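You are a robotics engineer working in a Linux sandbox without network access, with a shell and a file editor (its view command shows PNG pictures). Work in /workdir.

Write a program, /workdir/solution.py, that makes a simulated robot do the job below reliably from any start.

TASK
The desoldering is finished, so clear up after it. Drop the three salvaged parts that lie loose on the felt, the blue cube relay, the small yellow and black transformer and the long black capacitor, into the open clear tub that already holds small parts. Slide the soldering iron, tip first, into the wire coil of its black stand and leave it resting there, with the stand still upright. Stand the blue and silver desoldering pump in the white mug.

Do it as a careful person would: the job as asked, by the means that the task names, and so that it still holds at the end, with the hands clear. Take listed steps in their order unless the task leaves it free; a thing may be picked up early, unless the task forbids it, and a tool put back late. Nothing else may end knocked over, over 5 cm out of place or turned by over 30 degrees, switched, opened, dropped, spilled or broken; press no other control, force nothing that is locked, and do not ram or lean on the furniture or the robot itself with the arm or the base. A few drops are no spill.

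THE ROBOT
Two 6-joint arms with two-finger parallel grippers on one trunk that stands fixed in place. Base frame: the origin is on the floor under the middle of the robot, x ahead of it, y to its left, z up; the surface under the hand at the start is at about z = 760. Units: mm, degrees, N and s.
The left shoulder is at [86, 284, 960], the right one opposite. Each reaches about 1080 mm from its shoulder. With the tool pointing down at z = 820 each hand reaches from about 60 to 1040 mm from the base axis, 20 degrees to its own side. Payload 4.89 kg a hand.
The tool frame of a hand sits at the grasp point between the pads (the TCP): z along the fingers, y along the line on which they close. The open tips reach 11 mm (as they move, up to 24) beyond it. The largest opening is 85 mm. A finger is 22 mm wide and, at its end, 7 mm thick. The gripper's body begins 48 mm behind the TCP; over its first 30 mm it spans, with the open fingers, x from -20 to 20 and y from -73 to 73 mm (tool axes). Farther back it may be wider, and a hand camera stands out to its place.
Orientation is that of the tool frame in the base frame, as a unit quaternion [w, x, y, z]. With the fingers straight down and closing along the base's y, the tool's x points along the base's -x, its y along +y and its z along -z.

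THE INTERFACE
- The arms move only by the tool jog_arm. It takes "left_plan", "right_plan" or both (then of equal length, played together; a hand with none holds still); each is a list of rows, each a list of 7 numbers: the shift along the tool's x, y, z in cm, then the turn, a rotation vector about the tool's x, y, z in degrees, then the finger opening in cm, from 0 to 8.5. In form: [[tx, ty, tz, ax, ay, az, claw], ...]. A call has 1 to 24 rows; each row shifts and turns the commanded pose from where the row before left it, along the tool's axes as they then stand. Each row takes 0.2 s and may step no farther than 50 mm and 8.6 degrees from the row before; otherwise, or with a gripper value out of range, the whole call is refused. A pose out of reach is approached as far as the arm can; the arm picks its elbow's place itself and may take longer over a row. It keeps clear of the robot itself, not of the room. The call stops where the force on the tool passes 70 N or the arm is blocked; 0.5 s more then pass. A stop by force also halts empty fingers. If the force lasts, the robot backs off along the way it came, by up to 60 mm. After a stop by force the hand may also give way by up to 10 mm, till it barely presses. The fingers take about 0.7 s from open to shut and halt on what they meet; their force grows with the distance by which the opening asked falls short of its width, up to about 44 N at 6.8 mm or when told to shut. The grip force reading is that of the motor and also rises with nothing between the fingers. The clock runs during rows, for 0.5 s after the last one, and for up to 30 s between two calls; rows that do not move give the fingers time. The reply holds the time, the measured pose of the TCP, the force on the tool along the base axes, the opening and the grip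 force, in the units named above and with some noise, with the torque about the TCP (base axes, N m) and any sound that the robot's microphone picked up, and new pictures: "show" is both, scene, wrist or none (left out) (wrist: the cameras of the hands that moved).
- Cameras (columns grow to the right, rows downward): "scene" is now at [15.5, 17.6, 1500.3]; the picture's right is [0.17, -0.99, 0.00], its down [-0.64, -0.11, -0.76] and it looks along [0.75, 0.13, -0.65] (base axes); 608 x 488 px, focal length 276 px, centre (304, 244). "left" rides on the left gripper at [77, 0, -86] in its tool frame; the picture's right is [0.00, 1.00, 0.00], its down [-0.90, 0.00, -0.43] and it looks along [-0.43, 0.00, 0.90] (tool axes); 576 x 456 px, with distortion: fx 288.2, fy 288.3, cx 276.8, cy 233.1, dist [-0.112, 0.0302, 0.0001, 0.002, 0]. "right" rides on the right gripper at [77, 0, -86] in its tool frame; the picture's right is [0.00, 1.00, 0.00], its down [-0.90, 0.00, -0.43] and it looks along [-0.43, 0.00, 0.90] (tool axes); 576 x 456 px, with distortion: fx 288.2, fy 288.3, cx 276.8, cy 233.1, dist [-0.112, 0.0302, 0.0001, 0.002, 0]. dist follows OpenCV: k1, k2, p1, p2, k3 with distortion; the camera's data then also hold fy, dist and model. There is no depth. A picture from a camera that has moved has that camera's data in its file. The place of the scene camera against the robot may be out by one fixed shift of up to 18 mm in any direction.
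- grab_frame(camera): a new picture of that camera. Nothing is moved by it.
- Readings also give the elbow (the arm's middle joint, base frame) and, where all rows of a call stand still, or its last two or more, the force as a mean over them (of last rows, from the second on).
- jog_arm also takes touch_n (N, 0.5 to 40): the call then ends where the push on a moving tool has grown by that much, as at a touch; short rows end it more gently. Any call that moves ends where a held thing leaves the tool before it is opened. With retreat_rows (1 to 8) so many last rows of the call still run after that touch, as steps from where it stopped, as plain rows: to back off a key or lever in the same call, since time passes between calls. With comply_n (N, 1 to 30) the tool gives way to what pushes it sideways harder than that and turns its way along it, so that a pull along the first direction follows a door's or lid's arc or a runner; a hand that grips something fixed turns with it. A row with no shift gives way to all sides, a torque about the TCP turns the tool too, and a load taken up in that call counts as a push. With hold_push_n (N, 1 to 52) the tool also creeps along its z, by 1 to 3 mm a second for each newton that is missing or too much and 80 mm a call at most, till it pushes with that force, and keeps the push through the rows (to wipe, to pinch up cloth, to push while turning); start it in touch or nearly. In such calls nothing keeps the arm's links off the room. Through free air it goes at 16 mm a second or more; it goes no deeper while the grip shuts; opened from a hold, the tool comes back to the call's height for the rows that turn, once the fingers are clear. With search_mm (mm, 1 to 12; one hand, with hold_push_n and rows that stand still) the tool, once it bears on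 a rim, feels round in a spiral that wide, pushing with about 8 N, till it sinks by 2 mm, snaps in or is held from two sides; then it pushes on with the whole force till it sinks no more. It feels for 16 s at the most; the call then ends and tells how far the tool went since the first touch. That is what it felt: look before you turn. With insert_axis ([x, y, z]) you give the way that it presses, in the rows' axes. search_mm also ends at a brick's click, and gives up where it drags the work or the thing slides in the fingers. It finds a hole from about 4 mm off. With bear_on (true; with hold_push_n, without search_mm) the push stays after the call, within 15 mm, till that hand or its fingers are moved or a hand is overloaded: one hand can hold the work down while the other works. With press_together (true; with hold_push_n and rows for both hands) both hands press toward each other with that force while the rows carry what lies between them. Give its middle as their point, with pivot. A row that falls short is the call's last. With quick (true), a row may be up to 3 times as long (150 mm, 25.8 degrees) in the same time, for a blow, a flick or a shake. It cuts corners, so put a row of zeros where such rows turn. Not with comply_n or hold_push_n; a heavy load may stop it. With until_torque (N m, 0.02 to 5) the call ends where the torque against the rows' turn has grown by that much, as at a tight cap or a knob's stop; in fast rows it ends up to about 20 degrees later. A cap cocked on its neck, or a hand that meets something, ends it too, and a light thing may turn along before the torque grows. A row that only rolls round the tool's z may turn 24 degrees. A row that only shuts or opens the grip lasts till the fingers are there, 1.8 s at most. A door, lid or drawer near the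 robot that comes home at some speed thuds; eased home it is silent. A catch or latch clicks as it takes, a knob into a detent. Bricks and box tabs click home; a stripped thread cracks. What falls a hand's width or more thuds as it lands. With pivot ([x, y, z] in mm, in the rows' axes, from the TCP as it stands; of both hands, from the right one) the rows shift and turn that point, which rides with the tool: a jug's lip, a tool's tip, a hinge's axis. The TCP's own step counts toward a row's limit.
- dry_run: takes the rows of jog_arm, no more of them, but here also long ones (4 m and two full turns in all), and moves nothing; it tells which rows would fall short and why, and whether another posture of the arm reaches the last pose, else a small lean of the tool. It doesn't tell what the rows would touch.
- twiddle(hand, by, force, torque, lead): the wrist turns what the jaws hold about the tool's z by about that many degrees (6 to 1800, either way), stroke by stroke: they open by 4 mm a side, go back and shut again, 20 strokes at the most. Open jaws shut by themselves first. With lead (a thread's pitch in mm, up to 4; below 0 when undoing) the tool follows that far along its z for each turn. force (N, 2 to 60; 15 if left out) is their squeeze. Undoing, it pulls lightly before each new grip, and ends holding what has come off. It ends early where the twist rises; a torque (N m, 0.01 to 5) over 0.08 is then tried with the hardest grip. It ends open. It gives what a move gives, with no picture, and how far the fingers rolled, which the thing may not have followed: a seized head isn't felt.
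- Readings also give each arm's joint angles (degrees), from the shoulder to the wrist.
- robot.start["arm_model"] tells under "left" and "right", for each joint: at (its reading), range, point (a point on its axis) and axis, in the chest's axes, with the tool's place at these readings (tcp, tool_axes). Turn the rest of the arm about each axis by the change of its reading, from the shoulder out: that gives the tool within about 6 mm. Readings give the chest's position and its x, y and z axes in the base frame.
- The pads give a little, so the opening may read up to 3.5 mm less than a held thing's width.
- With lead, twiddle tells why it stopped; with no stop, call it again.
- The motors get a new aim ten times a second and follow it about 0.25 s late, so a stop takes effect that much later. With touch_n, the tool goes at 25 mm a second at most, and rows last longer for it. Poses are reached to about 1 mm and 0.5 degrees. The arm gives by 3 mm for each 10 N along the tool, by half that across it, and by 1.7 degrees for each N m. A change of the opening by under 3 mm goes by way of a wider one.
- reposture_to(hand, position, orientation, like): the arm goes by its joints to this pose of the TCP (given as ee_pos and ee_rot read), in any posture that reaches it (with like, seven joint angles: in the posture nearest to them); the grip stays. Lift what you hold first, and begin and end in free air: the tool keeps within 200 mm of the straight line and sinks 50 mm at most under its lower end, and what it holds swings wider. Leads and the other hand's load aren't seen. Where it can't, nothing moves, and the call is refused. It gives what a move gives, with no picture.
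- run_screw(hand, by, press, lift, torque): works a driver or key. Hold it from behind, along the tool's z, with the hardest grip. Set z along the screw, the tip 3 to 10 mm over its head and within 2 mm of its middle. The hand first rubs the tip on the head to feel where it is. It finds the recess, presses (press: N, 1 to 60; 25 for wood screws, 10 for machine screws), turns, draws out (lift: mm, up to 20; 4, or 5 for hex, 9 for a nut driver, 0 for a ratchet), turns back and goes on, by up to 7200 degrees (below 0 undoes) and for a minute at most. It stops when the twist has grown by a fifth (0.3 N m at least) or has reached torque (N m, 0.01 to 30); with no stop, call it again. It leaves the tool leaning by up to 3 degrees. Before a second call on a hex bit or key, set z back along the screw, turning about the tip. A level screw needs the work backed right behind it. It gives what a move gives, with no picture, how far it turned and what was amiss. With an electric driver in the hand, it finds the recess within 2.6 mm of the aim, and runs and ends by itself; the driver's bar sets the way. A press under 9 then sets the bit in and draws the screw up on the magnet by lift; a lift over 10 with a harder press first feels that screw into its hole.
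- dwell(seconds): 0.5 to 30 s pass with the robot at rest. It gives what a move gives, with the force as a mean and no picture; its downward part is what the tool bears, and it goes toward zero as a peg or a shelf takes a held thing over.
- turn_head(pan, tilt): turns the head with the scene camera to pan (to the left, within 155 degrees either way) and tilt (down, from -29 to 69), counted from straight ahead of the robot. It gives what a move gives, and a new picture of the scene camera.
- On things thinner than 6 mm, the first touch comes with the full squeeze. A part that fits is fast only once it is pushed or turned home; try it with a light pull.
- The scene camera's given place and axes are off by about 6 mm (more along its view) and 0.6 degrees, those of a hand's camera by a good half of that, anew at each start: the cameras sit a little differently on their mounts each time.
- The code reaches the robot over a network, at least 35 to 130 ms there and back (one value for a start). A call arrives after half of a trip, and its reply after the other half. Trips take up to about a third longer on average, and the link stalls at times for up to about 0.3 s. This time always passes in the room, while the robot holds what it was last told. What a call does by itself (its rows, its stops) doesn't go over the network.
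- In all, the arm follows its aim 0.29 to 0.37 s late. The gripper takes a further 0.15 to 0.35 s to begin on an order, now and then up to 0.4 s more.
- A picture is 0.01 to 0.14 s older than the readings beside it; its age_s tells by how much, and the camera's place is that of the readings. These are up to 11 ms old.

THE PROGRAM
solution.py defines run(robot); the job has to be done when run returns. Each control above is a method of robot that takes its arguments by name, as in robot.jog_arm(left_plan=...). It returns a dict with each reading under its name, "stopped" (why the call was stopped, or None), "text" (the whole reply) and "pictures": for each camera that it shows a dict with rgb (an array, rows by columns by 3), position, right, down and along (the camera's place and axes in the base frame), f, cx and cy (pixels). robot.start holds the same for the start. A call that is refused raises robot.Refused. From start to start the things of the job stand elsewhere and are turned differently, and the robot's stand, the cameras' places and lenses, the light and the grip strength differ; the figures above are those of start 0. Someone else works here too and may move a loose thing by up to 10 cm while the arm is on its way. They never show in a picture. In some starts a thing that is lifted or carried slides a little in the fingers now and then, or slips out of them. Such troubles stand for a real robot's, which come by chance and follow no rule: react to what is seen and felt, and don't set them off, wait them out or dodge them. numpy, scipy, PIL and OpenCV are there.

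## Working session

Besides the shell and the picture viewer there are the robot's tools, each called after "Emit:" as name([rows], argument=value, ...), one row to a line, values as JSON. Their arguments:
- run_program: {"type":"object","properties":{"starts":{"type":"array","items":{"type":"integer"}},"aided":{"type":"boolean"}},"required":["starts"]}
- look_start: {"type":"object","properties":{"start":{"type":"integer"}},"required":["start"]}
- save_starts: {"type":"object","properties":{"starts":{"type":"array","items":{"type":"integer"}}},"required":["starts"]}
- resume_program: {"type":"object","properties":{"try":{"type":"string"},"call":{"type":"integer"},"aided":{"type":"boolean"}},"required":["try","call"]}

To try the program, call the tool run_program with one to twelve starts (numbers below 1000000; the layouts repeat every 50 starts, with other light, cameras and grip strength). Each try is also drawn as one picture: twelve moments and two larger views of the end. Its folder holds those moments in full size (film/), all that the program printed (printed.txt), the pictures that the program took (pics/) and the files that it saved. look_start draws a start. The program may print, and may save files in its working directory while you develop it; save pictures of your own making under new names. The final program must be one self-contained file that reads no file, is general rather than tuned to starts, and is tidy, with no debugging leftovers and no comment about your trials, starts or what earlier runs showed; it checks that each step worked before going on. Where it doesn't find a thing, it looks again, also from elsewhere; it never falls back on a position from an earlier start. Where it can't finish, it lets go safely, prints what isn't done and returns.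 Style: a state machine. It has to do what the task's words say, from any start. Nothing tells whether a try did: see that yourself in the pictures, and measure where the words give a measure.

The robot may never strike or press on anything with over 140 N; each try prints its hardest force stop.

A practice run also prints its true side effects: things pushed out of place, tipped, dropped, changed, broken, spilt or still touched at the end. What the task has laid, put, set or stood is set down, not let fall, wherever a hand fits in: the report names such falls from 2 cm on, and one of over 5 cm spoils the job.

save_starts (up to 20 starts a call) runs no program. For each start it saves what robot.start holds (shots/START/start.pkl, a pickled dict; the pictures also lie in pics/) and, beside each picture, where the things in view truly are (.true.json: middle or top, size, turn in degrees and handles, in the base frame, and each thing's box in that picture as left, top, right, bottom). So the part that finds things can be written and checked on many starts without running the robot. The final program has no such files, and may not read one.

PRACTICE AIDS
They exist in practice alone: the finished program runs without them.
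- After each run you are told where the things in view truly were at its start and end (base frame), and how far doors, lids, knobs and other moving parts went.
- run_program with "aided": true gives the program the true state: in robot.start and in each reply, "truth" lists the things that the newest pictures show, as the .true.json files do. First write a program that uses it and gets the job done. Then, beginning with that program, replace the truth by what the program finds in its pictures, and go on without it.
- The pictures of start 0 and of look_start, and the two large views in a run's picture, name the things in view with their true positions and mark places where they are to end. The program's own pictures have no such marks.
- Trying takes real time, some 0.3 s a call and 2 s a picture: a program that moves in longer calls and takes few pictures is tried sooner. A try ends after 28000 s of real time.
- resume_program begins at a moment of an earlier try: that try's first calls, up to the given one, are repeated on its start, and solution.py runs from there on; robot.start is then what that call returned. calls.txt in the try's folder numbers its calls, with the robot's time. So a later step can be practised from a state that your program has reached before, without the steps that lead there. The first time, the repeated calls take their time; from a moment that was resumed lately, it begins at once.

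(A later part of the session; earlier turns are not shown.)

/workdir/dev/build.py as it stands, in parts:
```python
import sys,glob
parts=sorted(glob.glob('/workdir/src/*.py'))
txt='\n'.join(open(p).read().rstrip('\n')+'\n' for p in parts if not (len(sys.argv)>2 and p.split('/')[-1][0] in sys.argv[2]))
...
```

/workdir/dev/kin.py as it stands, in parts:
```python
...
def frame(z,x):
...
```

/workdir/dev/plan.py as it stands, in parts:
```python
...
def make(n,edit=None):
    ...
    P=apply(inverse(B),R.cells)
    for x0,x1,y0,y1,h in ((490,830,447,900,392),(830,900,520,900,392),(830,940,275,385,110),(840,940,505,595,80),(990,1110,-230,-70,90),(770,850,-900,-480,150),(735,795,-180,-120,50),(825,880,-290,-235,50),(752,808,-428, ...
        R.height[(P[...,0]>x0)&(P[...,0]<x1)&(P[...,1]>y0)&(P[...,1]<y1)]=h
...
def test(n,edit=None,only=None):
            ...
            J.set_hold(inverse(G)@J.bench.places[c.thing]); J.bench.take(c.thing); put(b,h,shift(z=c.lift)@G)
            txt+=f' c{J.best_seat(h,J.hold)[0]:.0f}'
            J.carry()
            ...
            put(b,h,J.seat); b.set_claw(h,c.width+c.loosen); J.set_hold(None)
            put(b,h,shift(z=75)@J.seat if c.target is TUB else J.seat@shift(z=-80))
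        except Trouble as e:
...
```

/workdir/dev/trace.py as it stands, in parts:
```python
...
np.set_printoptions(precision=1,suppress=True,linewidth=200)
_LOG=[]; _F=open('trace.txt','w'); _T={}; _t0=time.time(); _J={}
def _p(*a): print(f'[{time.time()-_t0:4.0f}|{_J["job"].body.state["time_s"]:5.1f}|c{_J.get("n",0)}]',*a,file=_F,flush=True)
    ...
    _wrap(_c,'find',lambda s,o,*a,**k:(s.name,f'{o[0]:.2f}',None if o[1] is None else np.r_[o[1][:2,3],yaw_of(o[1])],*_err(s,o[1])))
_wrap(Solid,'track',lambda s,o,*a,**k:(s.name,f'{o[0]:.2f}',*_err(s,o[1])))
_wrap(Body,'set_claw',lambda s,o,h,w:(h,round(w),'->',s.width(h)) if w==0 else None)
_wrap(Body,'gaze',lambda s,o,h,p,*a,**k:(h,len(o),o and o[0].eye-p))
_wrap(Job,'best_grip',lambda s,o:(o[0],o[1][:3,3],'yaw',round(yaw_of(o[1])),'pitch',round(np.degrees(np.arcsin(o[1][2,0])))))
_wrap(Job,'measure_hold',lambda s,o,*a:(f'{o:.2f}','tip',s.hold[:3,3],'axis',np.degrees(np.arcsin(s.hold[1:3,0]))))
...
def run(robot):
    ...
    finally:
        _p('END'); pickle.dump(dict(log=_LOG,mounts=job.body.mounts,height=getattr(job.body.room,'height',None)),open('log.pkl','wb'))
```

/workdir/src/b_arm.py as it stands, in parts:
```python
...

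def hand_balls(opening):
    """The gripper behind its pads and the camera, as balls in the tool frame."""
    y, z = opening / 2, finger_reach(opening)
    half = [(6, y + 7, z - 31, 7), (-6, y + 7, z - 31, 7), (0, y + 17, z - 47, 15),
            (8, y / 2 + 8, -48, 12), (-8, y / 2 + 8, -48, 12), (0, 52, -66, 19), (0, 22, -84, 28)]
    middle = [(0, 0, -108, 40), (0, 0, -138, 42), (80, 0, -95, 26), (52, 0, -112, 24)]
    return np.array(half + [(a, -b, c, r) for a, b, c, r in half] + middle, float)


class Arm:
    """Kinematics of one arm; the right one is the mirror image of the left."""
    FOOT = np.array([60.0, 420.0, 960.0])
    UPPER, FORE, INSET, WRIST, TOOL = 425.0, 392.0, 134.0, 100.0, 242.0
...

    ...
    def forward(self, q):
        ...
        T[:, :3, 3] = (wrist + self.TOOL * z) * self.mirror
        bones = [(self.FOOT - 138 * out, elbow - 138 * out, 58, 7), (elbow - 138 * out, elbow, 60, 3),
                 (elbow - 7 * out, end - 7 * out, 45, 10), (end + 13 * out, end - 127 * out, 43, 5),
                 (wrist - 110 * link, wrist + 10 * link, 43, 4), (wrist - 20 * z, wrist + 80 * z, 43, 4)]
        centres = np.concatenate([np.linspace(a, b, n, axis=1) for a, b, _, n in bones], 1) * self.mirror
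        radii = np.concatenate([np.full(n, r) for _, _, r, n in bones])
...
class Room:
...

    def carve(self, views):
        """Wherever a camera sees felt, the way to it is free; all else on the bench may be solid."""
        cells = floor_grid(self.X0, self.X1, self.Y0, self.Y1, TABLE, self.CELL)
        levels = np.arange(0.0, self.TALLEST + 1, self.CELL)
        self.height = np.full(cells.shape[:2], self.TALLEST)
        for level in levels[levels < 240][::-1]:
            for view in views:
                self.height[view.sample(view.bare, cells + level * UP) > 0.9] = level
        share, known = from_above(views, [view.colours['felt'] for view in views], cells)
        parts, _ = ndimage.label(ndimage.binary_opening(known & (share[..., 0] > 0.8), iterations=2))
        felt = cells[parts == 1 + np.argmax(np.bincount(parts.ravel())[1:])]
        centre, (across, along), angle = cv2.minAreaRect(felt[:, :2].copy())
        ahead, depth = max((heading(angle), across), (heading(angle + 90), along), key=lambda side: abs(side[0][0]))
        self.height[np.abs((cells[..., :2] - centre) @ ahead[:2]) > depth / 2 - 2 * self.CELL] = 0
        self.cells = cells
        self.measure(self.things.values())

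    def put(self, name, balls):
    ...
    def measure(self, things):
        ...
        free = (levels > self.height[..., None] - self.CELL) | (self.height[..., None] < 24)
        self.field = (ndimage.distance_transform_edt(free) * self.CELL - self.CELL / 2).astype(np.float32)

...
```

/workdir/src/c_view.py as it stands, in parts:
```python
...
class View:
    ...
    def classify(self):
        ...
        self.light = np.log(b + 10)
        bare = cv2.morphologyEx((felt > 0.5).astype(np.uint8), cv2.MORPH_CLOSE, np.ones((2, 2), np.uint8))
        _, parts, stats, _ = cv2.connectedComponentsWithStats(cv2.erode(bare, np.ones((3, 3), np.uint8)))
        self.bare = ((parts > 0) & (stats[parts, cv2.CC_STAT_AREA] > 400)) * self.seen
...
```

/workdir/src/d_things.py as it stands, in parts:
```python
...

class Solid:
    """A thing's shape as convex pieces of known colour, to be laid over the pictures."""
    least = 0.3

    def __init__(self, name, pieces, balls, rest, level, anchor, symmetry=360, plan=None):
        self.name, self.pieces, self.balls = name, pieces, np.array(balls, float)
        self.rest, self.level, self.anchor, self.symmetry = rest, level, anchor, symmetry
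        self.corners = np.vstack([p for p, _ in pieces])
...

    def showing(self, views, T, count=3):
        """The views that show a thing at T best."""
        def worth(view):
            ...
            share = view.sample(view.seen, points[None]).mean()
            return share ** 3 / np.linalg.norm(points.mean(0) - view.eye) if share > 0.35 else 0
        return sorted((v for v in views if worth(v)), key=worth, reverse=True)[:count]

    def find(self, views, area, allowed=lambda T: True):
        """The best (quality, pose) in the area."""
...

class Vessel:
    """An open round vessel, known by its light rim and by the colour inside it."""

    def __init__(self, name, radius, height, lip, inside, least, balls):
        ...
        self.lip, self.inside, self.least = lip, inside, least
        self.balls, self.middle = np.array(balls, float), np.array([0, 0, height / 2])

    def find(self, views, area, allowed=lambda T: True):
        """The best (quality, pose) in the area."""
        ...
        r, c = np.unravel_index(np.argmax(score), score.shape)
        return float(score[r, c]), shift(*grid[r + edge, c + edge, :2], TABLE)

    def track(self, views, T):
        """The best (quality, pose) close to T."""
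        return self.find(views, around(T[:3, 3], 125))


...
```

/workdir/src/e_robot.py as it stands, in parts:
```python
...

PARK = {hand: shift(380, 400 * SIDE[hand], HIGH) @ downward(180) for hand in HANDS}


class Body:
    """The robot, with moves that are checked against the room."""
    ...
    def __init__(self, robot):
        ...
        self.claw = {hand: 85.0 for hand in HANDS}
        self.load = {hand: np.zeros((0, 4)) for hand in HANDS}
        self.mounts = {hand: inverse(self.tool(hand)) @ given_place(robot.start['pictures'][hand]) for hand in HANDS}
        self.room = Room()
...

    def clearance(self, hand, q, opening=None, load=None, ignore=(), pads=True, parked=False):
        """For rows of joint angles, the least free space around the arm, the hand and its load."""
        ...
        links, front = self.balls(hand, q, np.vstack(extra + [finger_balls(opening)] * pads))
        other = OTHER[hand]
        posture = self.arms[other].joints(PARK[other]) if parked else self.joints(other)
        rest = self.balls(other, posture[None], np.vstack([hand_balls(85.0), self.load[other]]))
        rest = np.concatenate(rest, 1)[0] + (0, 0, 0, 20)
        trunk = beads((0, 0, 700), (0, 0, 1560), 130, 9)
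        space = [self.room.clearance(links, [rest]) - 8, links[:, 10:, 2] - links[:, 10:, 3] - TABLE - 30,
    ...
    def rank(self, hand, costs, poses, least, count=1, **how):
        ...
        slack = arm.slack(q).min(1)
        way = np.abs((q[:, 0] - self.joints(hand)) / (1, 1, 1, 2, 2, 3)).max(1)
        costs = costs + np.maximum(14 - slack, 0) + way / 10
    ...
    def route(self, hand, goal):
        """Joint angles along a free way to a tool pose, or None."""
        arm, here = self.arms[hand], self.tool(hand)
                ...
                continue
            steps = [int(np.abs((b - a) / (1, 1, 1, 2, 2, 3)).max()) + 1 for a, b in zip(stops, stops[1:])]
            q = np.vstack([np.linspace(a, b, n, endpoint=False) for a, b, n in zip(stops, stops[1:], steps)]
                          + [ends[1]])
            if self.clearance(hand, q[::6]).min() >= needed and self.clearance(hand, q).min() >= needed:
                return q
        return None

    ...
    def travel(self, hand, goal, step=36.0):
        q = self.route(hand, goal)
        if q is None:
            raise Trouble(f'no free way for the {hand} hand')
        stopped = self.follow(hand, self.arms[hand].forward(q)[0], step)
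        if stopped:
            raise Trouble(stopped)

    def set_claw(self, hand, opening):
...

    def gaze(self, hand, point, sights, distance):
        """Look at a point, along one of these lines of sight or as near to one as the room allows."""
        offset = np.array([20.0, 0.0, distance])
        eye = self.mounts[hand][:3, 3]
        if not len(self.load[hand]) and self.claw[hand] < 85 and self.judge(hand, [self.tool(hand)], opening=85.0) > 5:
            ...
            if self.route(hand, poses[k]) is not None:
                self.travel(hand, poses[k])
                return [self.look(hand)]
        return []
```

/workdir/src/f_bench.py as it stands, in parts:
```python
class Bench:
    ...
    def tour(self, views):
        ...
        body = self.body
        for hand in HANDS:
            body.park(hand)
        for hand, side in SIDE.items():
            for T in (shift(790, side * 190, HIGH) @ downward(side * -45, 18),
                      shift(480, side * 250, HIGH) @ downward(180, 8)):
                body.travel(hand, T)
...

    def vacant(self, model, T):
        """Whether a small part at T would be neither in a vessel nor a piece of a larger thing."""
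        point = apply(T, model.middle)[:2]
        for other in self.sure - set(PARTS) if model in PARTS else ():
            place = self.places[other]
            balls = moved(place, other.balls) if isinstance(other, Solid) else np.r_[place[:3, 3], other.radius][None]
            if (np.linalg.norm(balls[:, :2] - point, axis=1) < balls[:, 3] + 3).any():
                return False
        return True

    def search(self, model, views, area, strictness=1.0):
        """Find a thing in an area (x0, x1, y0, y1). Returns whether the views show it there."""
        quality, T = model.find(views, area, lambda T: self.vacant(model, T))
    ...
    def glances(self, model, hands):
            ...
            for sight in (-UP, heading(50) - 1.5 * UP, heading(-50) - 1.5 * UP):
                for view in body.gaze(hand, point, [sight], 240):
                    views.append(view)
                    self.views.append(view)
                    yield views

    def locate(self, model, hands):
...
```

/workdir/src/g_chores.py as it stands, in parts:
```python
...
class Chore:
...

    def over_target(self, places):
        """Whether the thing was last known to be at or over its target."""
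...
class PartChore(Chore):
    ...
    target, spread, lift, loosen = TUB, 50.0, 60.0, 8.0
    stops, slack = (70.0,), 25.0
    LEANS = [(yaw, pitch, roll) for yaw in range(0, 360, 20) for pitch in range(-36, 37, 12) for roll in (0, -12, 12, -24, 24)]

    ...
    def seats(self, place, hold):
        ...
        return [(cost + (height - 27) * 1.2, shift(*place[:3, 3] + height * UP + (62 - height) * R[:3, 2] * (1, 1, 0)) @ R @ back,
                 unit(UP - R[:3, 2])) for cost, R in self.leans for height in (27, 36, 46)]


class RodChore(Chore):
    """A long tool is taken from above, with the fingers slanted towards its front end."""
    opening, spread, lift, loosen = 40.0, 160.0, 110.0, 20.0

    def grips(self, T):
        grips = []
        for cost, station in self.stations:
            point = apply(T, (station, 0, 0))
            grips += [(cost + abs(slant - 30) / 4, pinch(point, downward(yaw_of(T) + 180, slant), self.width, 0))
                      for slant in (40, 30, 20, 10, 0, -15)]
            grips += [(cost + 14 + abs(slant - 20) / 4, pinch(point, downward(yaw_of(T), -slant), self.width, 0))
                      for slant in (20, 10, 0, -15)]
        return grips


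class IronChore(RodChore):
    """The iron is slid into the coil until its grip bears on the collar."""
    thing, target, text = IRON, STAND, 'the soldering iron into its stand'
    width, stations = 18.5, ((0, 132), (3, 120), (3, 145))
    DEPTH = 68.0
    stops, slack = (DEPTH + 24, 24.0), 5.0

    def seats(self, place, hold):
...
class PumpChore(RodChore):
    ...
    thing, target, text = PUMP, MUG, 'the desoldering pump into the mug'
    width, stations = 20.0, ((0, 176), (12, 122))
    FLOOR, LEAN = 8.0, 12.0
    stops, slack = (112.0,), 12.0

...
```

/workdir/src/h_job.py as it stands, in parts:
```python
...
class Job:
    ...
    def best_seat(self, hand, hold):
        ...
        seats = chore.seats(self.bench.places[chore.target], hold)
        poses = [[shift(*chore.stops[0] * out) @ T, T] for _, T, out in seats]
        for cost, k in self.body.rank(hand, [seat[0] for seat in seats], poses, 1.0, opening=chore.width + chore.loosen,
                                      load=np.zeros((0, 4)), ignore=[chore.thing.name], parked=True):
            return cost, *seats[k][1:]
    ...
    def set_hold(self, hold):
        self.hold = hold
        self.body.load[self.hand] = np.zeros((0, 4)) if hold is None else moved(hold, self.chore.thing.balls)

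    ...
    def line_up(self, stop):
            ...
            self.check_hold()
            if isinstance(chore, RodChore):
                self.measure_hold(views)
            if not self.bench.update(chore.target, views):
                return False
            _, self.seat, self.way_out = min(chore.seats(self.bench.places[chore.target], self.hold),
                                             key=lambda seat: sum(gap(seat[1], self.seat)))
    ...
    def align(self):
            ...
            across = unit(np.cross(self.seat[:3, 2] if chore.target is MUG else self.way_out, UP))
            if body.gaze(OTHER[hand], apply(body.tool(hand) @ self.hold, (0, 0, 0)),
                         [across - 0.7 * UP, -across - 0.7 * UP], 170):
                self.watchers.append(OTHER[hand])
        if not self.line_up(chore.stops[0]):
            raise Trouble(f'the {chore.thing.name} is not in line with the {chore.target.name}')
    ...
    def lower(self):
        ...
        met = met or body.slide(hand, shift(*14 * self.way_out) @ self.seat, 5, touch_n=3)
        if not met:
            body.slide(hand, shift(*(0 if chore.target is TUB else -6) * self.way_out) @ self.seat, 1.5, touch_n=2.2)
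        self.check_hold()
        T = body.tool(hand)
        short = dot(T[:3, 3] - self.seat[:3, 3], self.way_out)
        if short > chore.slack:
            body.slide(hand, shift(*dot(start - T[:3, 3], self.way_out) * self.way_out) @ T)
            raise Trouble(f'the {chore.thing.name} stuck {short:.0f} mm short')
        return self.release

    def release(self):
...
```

View /workdir/view/a.png

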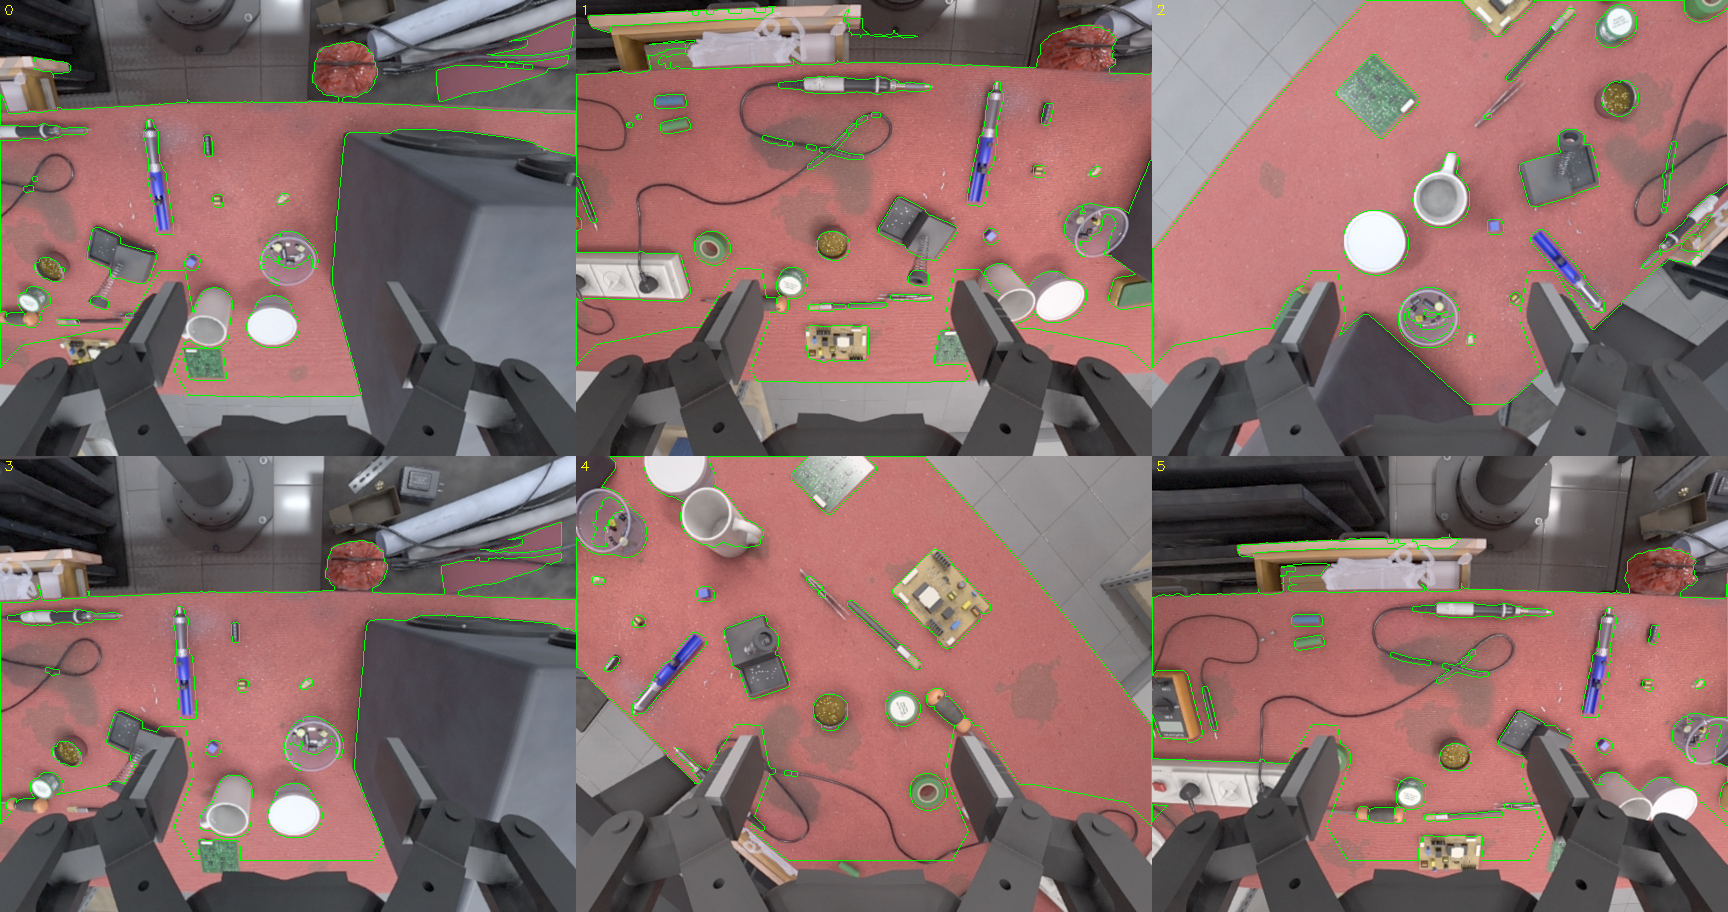

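```bash
cd /workdir
python - <<'EOF'
def sub(p,*pairs):
    p='/workdir/src/'+p; s=open(p).read()
    for a,b in pairs:
        assert s.count(a)==1,(p,a,s.count(a)); s=s.replace(a,b)
    open(p,'w').write(s)
open('/workdir/dev/ed.py','w').write('''def sub(p,*pairs):
    p=p if p[0]=='/' else '/workdir/src/'+p; s=open(p).read()
    for a,b in pairs:
        assert s.count(a)==1,(p,a,s.count(a)); s=s.replace(a,b)
    open(p,'w').write(s)
def cut(p,a,b,new):
    p=p if p[0]=='/' else '/workdir/src/'+p; s=open(p).read(); assert s.count(a)==1,(a,s.count(a)); i=s.index(a); j=s.index(b,i) if b else len(s)
    open(p,'w').write(s[:i]+new+s[j:])
''')
EOF
cd dev && python - <<'EOF'
from ed import *
cut('b_arm.py','def hand_balls','class Arm','''def hand_balls(opening):
    """The gripper behind its pads, its plug and its camera, as balls in the tool frame."""
    y, z = opening / 2, finger_reach(opening)
    half = [(6, y + 7, z - 31, 7), (-6, y + 7, z - 31, 7), (0, y + 17, z - 47, 15), (8, y / 2 + 8, -48, 12),
            (-8, y / 2 + 8, -48, 12), (7, y / 2 + 32, -48, 14), (-7, y / 2 + 32, -48, 14), (0, 50, -68, 19),
            (0, 22, -84, 28)]
    middle = [(0, 0, -108, 40), (0, 0, -138, 42), (-36, 0, -97, 23), (-36, 0, -121, 23),
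              (78, 0, -95, 25), (52, 0, -112, 24)]
    return np.array(half + [(a, -b, c, r) for a, b, c, r in half] + middle, float)


''')
sub('b_arm.py',
('''        bones = [(self.FOOT - 138 * out, elbow - 138 * out, 58, 7), (elbow - 138 * out, elbow, 60, 3),
                 (elbow - 7 * out, end - 7 * out, 45, 10), (end + 13 * out, end - 127 * out, 43, 5),
                 (wrist - 110 * link, wrist + 10 * link, 43, 4), (wrist - 20 * z, wrist + 80 * z, 43, 4)]
''','''        bones = [(self.FOOT - 138 * out, elbow - 138 * out, 58, 7), (elbow - 170 * out, elbow + 20 * out, 62, 3),
                 (elbow - 7 * out, end - 7 * out, 45, 10), (end + 28 * out, end - 130 * out, 45, 5),
                 (wrist - 130 * link, wrist + 5 * link, 45, 4), (wrist - 30 * z, wrist + 80 * z, 44, 4)]
'''))
cut('b_arm.py','    def carve','    def put','''    def carve(self, views):
        """Wherever a camera sees felt, the way to it is free; all else on the bench may be solid."""
        self.cells = floor_grid(self.X0, self.X1, self.Y0, self.Y1, TABLE, self.CELL)
        self.height = np.full(self.cells.shape[:2], self.TALLEST)
        for level in np.arange(232.0, -1, -self.CELL):
            for view in views:
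                self.height[view.sample(view.bare, self.cells + level * UP) > 0.9] = level
        felt = (from_above(views, [view.bare for view in views], self.cells)[0] > 0.8).sum((1, 2))
        bench = np.flatnonzero(felt > 0.35 * felt.max())
        self.height[:bench[0] + 2] = self.height[bench[-1] - 1:] = 0
        unknown = self.height == self.TALLEST
        self.height[unknown] = 64
        tall = ndimage.binary_opening(unknown, np.ones((5, 5)))
        self.height[ndimage.binary_dilation(tall, np.ones((3, 3)))] = self.TALLEST
        self.measure(self.things.values())

''')
sub('c_view.py',
('''        bare = cv2.morphologyEx((felt > 0.5).astype(np.uint8), cv2.MORPH_CLOSE, np.ones((2, 2), np.uint8))
''','''        bare = ((felt > 0.5) & (r - np.maximum(g, b) > 16)).astype(np.uint8)
        bare = cv2.morphologyEx(bare, cv2.MORPH_CLOSE, np.ones((2, 2), np.uint8))
'''))
EOF
python build.py trace.py && python hm.py 015_start0 015_start2 013_start1
```

```text
(no output)
```

View /workdir/view/a.png

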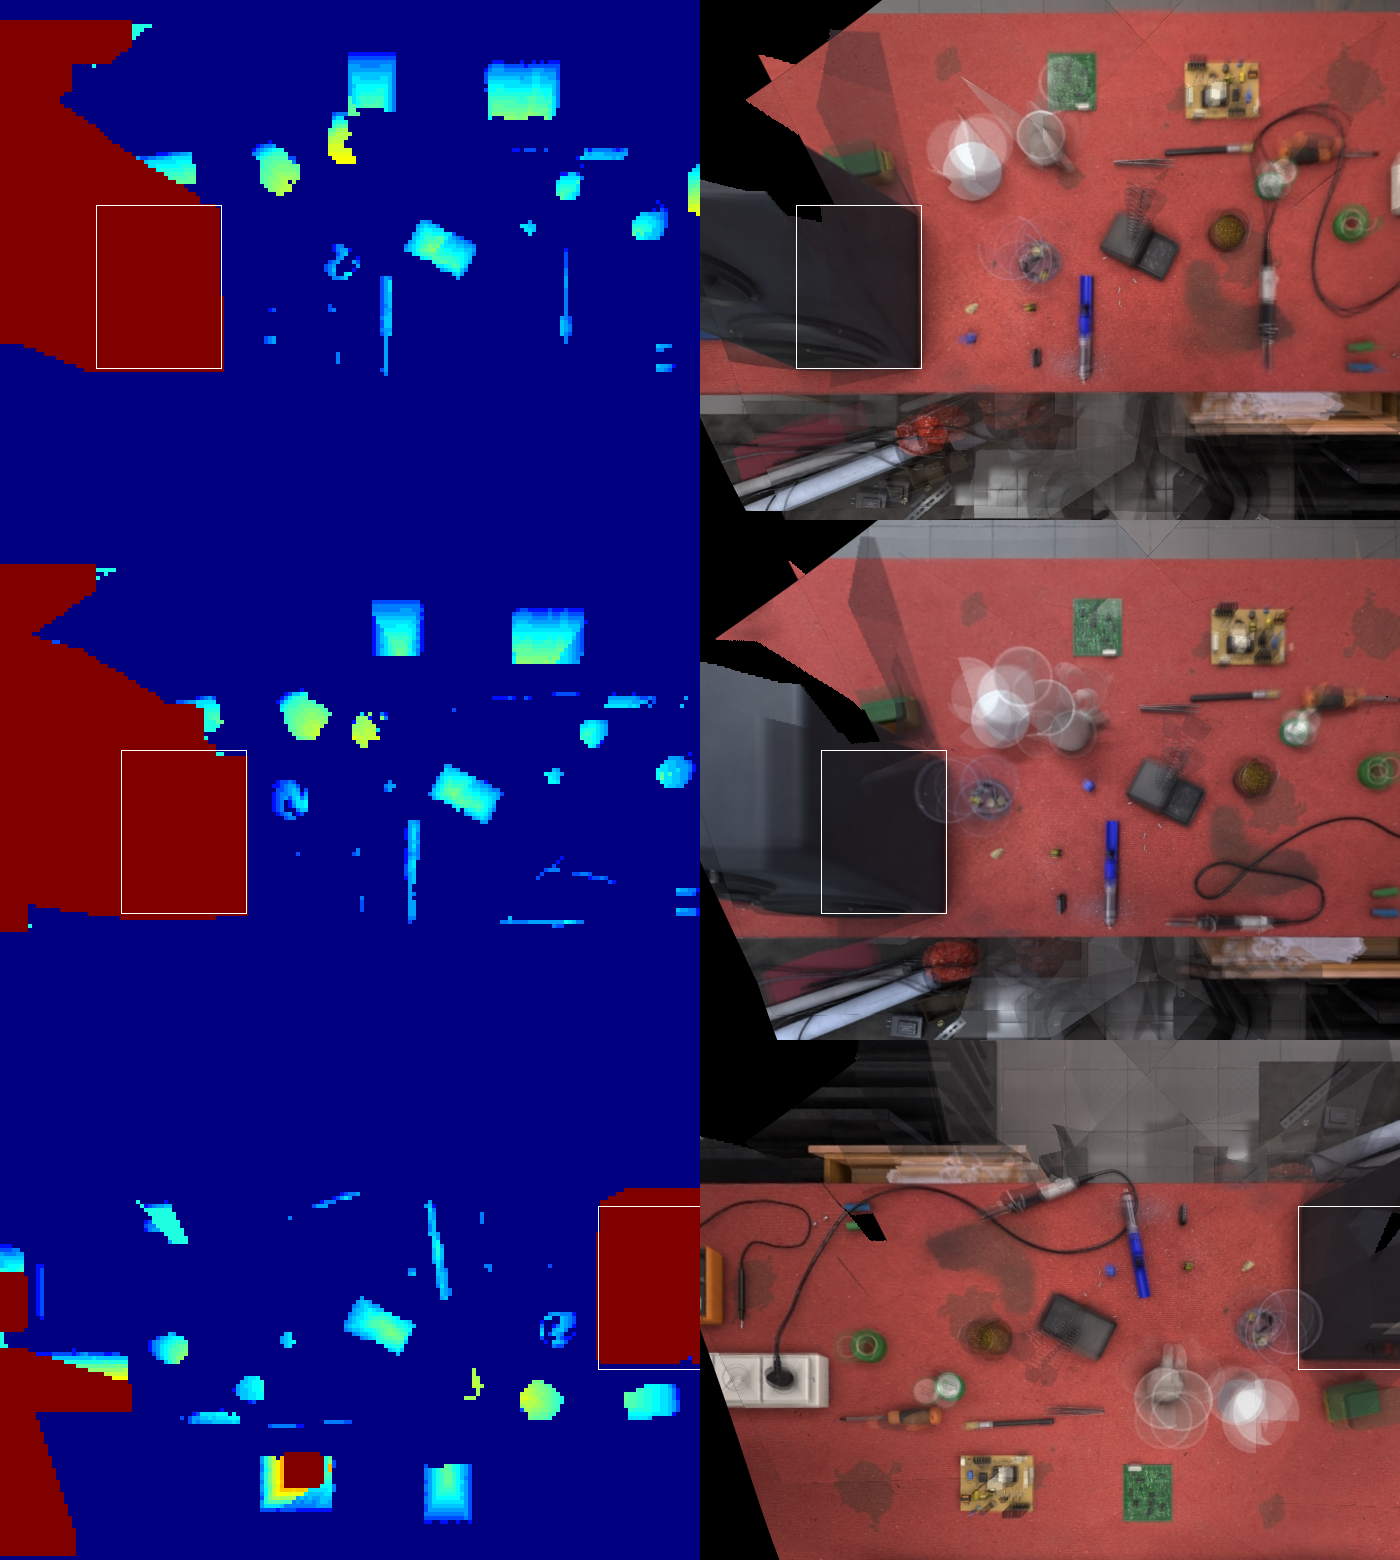

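```bash
cd /workdir/dev && python - <<'EOF'
from ed import *
sub('b_arm.py',('''        tall = ndimage.binary_opening(unknown, np.ones((5, 5)))
        self.height[ndimage.binary_dilation(tall, np.ones((3, 3)))] = self.TALLEST
''','''        tall = ndimage.binary_opening(unknown, np.ones((5, 5)))
        self.height[ndimage.binary_dilation(tall, np.ones((5, 5)))] = self.TALLEST
'''),
("- self.CELL / 2).astype(np.float32)","- self.CELL / 2).astype(np.float32)"))
sub('e_robot.py',
('''        self.load = {hand: np.zeros((0, 4)) for hand in HANDS}
''','''        self.load = {hand: NOTHING for hand in HANDS}
        self.reserved = {hand: [] for hand in HANDS}
'''),
('''        other = OTHER[hand]
        posture = self.arms[other].joints(PARK[other]) if parked else self.joints(other)
        rest = self.balls(other, posture[None], np.vstack([hand_balls(85.0), self.load[other]]))
        rest = np.concatenate(rest, 1)[0] + (0, 0, 0, 20)
''','''        rest = self.taken_by(OTHER[hand], parked)
'''),
('''    def clearance(self, hand, q,''','''    def taken_by(self, hand, parked):
        """Balls, with room to spare, for an arm where it is or parks, and where it is about to go."""
        arm = self.arms[hand]
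        q = np.array([arm.joints(PARK[hand]) if parked else self.joints(hand), *map(arm.joints, self.reserved[hand])])
        opening = max(self.width(hand), 45.0)
        links, front = self.balls(hand, q, np.vstack([hand_balls(opening), finger_balls(opening)]))
        return np.vstack([*links, *front, moved(self.tool(hand), self.load[hand])]) + (0, 0, 0, 18)

    def clearance(self, hand, q,'''),
('''        """Joint angles along a free way to a tool pose, or None."""''',
 '''        """A free way to a tool pose, as straight legs of joint angles, or None."""'''),
('''            steps = [int(np.abs((b - a) / (1, 1, 1, 2, 2, 3)).max()) + 1 for a, b in zip(stops, stops[1:])]
            q = np.vstack([np.linspace(a, b, n, endpoint=False) for a, b, n in zip(stops, stops[1:], steps)]
                          + [ends[1]])
            if self.clearance(hand, q[::6]).min() >= needed and self.clearance(hand, q).min() >= needed:
                return q
''','''            legs = [np.linspace(a, b, int(np.abs((b - a) / SWING).max()) + 2) for a, b in zip(stops, stops[1:])]
            if all(self.clearance(hand, np.vstack(legs)[::stride]).min() >= needed for stride in (6, 1)):
                return legs
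'''),
('''self.joints(hand)) / (1, 1, 1, 2, 2, 3)).max(1)''','''self.joints(hand)) / SWING).max(1)'''),
('''        q = self.route(hand, goal)
        if q is None:
            raise Trouble(f'no free way for the {hand} hand')
        stopped = self.follow(hand, self.arms[hand].forward(q)[0], step)
        if stopped:
            raise Trouble(stopped)
''','''        """Go to a pose by a free way, slowly where that is narrow."""
        legs = self.route(hand, goal)
        if legs is None:
            raise Trouble(f'no free way for the {hand} hand')
        for q in legs:
            narrow = self.clearance(hand, q).min() < 22
            stopped = self.follow(hand, self.arms[hand].forward(q)[0], min(step, 20.0) if narrow else step)
            if stopped:
                raise Trouble(stopped)
'''),
('''PARK = {hand: shift(380, 400 * SIDE[hand], HIGH) @ downward(180) for hand in HANDS}
''','''PARK = {hand: shift(380, 400 * SIDE[hand], HIGH) @ downward(180) for hand in HANDS}
SWING = np.array([1, 1, 1, 2, 2, 3])  # Degrees of each joint that move the hand about equally far.
NOTHING = np.zeros((0, 4))
'''),
('''    def gaze(self, hand, point, sights, distance):
        """Look at a point, along one of these lines of sight or as near to one as the room allows."""
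        offset = np.array([20.0, 0.0, distance])
''','''    def gaze(self, hand, point, sights, distance):
        """Aim a camera at a point, as near to one of these lines of sight as the room allows. False if it can't."""
        offset = np.array([20.0, 0.0, distance])
'''),
('''                self.travel(hand, poses[k])
                return [self.look(hand)]
        return []''','''                self.travel(hand, poses[k])
                return True
        return False'''))
sub('f_bench.py',
('''        for hand in HANDS:
            body.park(hand)
        for hand, side in SIDE.items():
            for T in''','''        for hand in HANDS:
            body.park(hand)
            views.append(body.look(hand))
        for hand, side in SIDE.items():
            for T in'''),
('''                for view in body.gaze(hand, point, [sight], 240):
                    views.append(view)
                    self.views.append(view)
                    yield views
''','''                if body.gaze(hand, point, [sight], 240):
                    views.append(body.look(hand))
                    self.views.append(views[-1])
                    yield views
'''))
cut('f_bench.py','    def vacant','    def search','''    def vacant(self, model, T):
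        """Whether a part or a vessel at T would be neither in a vessel nor a piece of a larger thing."""
        point = apply(T, model.middle)[:2]
        if model in PARTS or model in (TUB, MUG):
            others = (TUB, MUG, STAND, IRON, PUMP) if model in PARTS else (TUB, MUG)
            for other in self.sure.intersection(others) - {model}:
                balls = moved(self.places[other], other.footing)
                if (np.linalg.norm(balls[:, :2] - point, axis=1) < balls[:, 3] + getattr(model, 'radius', 3)).any():
                    return False
        return True

''')
# shapes
s=open('/workdir/src/d_things.py').read()
i=s.index('    def showing'); j=s.index('    def find',i); showing=s[i:j]
sub('d_things.py',(showing,''),
('''class Solid:
''','''class Shape:
    """What is known of a thing's looks, and of the room it takes."""

'''+showing.replace("share > 0.35","share > self.enough")+'''
class Solid(Shape):
'''),
('''    least = 0.3

''','''    least, enough = 0.3, 0.35

'''),
('''        self.name, self.pieces, self.balls = name, pieces, np.array(balls, float)
''','''        self.name, self.pieces = name, pieces
        self.balls = self.footing = np.array(balls, float)
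'''),
('''class Vessel:
    """An open round vessel, known by its light rim and by the colour inside it."""
''','''class Vessel(Shape):
    """An open round vessel, known by its light rim and by the colour inside it."""
    enough = 0.55
'''),
('''np.array([0, 0, height / 2])
''','''np.array([0, 0, height / 2])
        self.corners, self.footing = ring(radius, height), np.array([[0, 0, 0, radius - 2]])
'''),
('''        return float(score[r, c]), shift(*grid[r + edge, c + edge, :2], TABLE)
''','''        T = shift(*grid[r + edge, c + edge, :2], TABLE)
        return (float(score[r, c]), T) if allowed(T) and self.showing(views, T) else (0.0, None)
'''),
('''        return self.find(views, around(T[:3, 3], 125))
''','''        return self.find(views, around(T[:3, 3], 12))
'''))
# chores
cut('g_chores.py','class RodChore','class IronChore','''class RodChore(Chore):
    """A long tool is taken from above, with the fingers slanted towards its front end."""
    opening, spread, lift, loosen = 40.0, 160.0, 110.0, 20.0

    def grips(self, T):
        grips = []
        for cost, station, most in self.stations:
            point = apply(T, (station, 0, 0))
            grips += [(cost + (most - slant) / 3, pinch(point, downward(yaw_of(T) + 180, slant), self.width, 0))
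                      for slant in range(most, -16, -12)]
            grips += [(cost + 14 + (most - slant) / 3, pinch(point, downward(yaw_of(T), -slant), self.width, 0))
                      for slant in (24, 12, 0, -12)]
        return grips

    def retreat(self, seat, way_out):
        return seat @ shift(z=-60)


''')
sub('g_chores.py',("((0, 132), (3, 120), (3, 145))","((0, 132, 42), (3, 120, 42), (3, 145, 42))"),
("((0, 176), (12, 122))","((0, 176, 54), (16, 122, 42))"),
("    stops, slack = (112.0,), 12.0","    stops, slack = (112.0, 30.0), 12.0"),
('''                 unit(UP - R[:3, 2])) for cost, R in self.leans for height in (27, 36, 46)]
''','''                 unit(UP - R[:3, 2])) for cost, R in self.leans for height in (27, 36, 46)]

    def retreat(self, seat, way_out):
        return shift(*self.stops[0] * way_out) @ seat
'''))
sub('h_job.py',
("poses = [[shift(*chore.stops[0] * out) @ T, T] for _, T, out in seats]","poses = [chore.passage(T, out) for _, T, out in seats]"),
("load=np.zeros((0, 4)), ignore","load=NOTHING, ignore"),
("np.zeros((0, 4)) if hold is None","NOTHING if hold is None"),
('''            if not self.bench.update(chore.target, views):
                return False
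            _, self.seat''','''            in_view = chore.target.showing(views, self.bench.places[chore.target])
            if in_view and not self.bench.update(chore.target, views):
                return False
            _, self.seat'''),
('''            if body.gaze(OTHER[hand], apply(body.tool(hand) @ self.hold, (0, 0, 0)),
                         [across - 0.7 * UP, -across - 0.7 * UP], 170):
                self.watchers.append(OTHER[hand])
''','''            point = (body.tool(hand) @ self.hold)[:3, 3] - 20 * self.way_out
            body.reserved[hand] = chore.passage(self.seat, self.way_out)
            if any(body.gaze(OTHER[hand], point, [across - 0.7 * UP, -across - 0.7 * UP], far) for far in (170, 240)):
                self.watchers.append(OTHER[hand])
            body.reserved[hand] = []
'''),
('''        if not met:
            body.slide(hand, shift(*(0 if chore.target is TUB else -6) * self.way_out) @ self.seat, 1.5, touch_n=2.2)
        self.check_hold()
        T = body.tool(hand)
        short = dot(T[:3, 3] - self.seat[:3, 3], self.way_out)
        if short > chore.slack:
            body.slide(hand, shift(*dot(start - T[:3, 3], self.way_out) * self.way_out) @ T)
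            raise Trouble(f'the {chore.thing.name} stuck {short:.0f} mm short')
''','''        met = met or body.slide(hand, shift(*-chore.beyond * self.way_out) @ self.seat, 1.5, touch_n=2.2)
        self.check_hold()
        T = body.tool(hand)
        short = dot(T[:3, 3] - self.seat[:3, 3], self.way_out)
        if short > chore.slack or (chore.beyond and not met):
            body.slide(hand, shift(*dot(start - T[:3, 3], self.way_out) * self.way_out) @ T)
            raise Trouble(f'the {chore.thing.name} did not come to bear in the {chore.target.name}')
'''),
('''        T = body.tool(hand)
        if isinstance(chore, RodChore):
            body.room.put(''','''        if isinstance(chore, RodChore):
            body.room.put('''),
('''shift(*chore.stops[0] * self.way_out) @ T if chore.target is TUB else T @ shift(z=-80)):''','''chore.retreat(body.tool(hand), self.way_out)):'''),
('''        if not self.resting([self.body.look(watcher) for watcher in self.watchers]):''','''        if not self.resting([self.body.look(watcher) for watcher in self.watchers]) and not self.confirmed():'''),
('''        self.setbacks[chore] += 1
''','''        self.setbacks[chore] += 1
        body.reserved[hand] = []
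'''))
sub('g_chores.py',
('''    def over_target(self, places):''','''    def passage(self, seat, way_out):
        """The tool's poses before, at and after the seat."""
        return [shift(*self.stops[0] * way_out) @ seat, seat, self.retreat(seat, way_out)]

    def over_target(self, places):'''),
("    stops, slack = (70.0,), 25.0\n","    stops, slack, beyond = (70.0,), 25.0, 0.0\n"),
("    stops, slack = (DEPTH + 24, 24.0), 5.0\n","    stops, slack, beyond = (DEPTH + 24, 24.0), 5.0, 7.0\n"),
("    stops, slack = (112.0, 30.0), 12.0\n","    stops, slack, beyond = (112.0, 30.0), 12.0, 7.0\n"))
sub('/workdir/dev/trace.py',("lambda s,o,h,p,*a,**k:(h,len(o),o and o[0].eye-p))","lambda s,o,h,p,*a,**k:(h,o,o and (s.tool(h)@s.mounts[h])[:3,3]-p))"),
("_wrap(Solid,'track',lambda s,o,*a,**k:(s.name,f'{o[0]:.2f}',*_err(s,o[1])))","_wrap(Solid,'track',lambda s,o,*a,**k:(s.name,f'{o[0]:.2f}',*_err(s,o[1])))\n_wrap(Job,'carry',lambda s,o:('seat',s.seat[:3,3],'z',s.seat[:3,2]*10))"),
("                snd=[","                _JOG.append(dict(call=_J['n'],hand=h,rows=k[h+'_plan'],pos=o[h+'_ee_pos'],q=o[h+'_joint angles'],f=f,w=o[h+'_width'],stopped=o['stopped'],text=o['text']))\n                snd=["),
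("_LOG=[];","_LOG=[]; _JOG=[];"),("dict(log=_LOG,","dict(log=_LOG,jog=_JOG,"),
("'pitch',round(np.degrees(np.arcsin(o[1][2,0])))","'pitch',round(np.degrees(np.arcsin(o[1][2,0]))),'roll',round(np.degrees(np.arcsin(o[1][2,1])))"))
sub('/workdir/dev/plan.py',("((490,830,447,900,392),(830,900,520,900,392)","((484,830,443,900,392),(830,900,500,900,392)"),
("shift(z=75)@J.seat if c.target is TUB else J.seat@shift(z=-80)","c.retreat(J.seat,J.way_out)"),
("txt+=f' c{J.best_seat(h,J.hold)[0]:.0f}'","txt+=f' c{J.best_seat(h,J.hold)[0]:.0f}'"))
EOF
python build.py trace.py && time python plan.py
```

```text
0 rela l p-8 c11 | tran l p0r8 c6 | capa l p0 c8 | iron r p42 c5 w2 | pump l p6 c3 w2
1 rela l p0 c7 | tran l p0 c5 | capa l p-16 c1 | iron l p0 c4 w2 | pump l p18 c4 w2
2 rela r p-8 c17 | tran r p0 c18 | capa r p0 c16 | iron r p42 c9 w2 | pump r p30 c3 w1
3 rela r p48r-11 c6 | tran r p0 c10 | capa r p0 c8 | iron l p42 c4 w2 | pump l p42 c2 w2
4 rela l p0 c7 | tran l p8 c5 | capa l p-8 c5 | iron r p42 c7 w2 | pump r p18 c4 w2
5 rela r p0 c9 | tran r p0 c6 | capa r p0 c4 | iron r p30 c8 w2 | pump r p18 c3 w2
6 rela r p-8 c52 | tran r p0 c54 | capa r p0 c53 | iron r p42 c5 w2 | pump r p6 c4 w2
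7 rela r p-16 c15 | tran r p0 c17 | capa r p0 c16 | iron r p42 c11 w2 | pump r p18 c3 w1
8 rela r p0 c16 | tran r p0 c18 | capa r p0 c16 | iron r p42 c3 w2 | pump r p30 c3 w1
9 rela r p0 c15 | tran r p0 c12 | capa r p0 c11 | iron r p42 c4 w2 | pump r p18 c3 w2
10 rela r p0 c22 | tran r p0 c18 | capa r p0 c16 | iron l p30 c4 w2 | pump l p30 c3 w2
11 rela r p0 c14 | tran r p0 c11 | capa r p0 c10 | iron r p42 c9 w2 | pump r p18 c3 w2
12 rela - | tran r p0 c26 | capa r p0 c24 | iron r p42 c4 w2 | pump r p18 c3 w2
13 rela l p-40 c5 | tran l p0r8 c6 | capa l p0 c8 | iron r p42 c13 w2 | pump l p18 c3 w2
14 rela r p0 c16 | tran r p0 c12 | capa r p0 c10 | iron l p6 c5 w2 | pump l p30 c3 w2
15 rela r p-8 c3 | tran r p0 c6 | capa r p0 c4 | iron r p42 c5 w2 | pump r p30 c3 w2
16 rela l p0 c27 | tran l p8 c25 | capa l p0 c25 | iron l p30 c3 w2 | pump l p30 c3 w1
17 rela r p0 c7 | tran r p0 c7 | capa r p0 c5 | iron r p42 c5 w2 | pump r p30 c3 w2
18 rela r p0 c34 | tran r p0 c34 | capa r p0 c32 | iron r p42 c7 w2 | pump l p18 c3 w2
19 rela l p0 c38 | tran l p8 c35 | capa l p0 c37 | iron r p42 c8 w2 | pump l p30 c3 w2
20 rela l p-8 c3 | tran l p0 c4 | capa l p-16 c2 | iron l p6 c20 w2 | pump r p30 c3 w2
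21 rela r p0 c12 | tran r p0 c11 | capa r p0 c9 | iron r p42 c4 w2 | pump r p30 c3 w2
22 rela r p0 c14 | tran r p0 c10 | capa r p0 c8 | iron r p42 c9 w2 | pump r p18 c4 w2
23 rela r p0 c16 | tran r p0 c11 | capa r p0 c10 | iron r p42 c3 w2 | pump r p30 c3 w2
24 rela r p0 c14 | tran r p0 c14 | capa r p0 c12 | iron r p42 c8 w2 | pump r p30 c3 w1
25 rela r p0 c8 | tran r p0 c5 | capa r p0 c3 | iron r p42 c6 w2 | pump r p30 c3 w1
26 rela l p-8 c6 | tran l p0r8 c2 | capa l p0 c3 | iron r p42 c9 w2 | pump r p30 c3 w1
27 rela l p-16 c26 | tran l p8 c25 | capa l p0 c24 | iron l p30 c4 w2 | pump l p30 c3 w2
28 rela r p-24r7 c3 | tran r p0 c4 | capa r p40 c2 | iron r p42 c3 w2 | pump r p30 c3 w1
29 rela l p0 c36 | tran l p-8 c34 | capa l p0 c36 | iron l p18 c2 w2 | pump l p30 c3 w1
real	3m26.544s
user	6m11.835s
sys	0m18.572s
```

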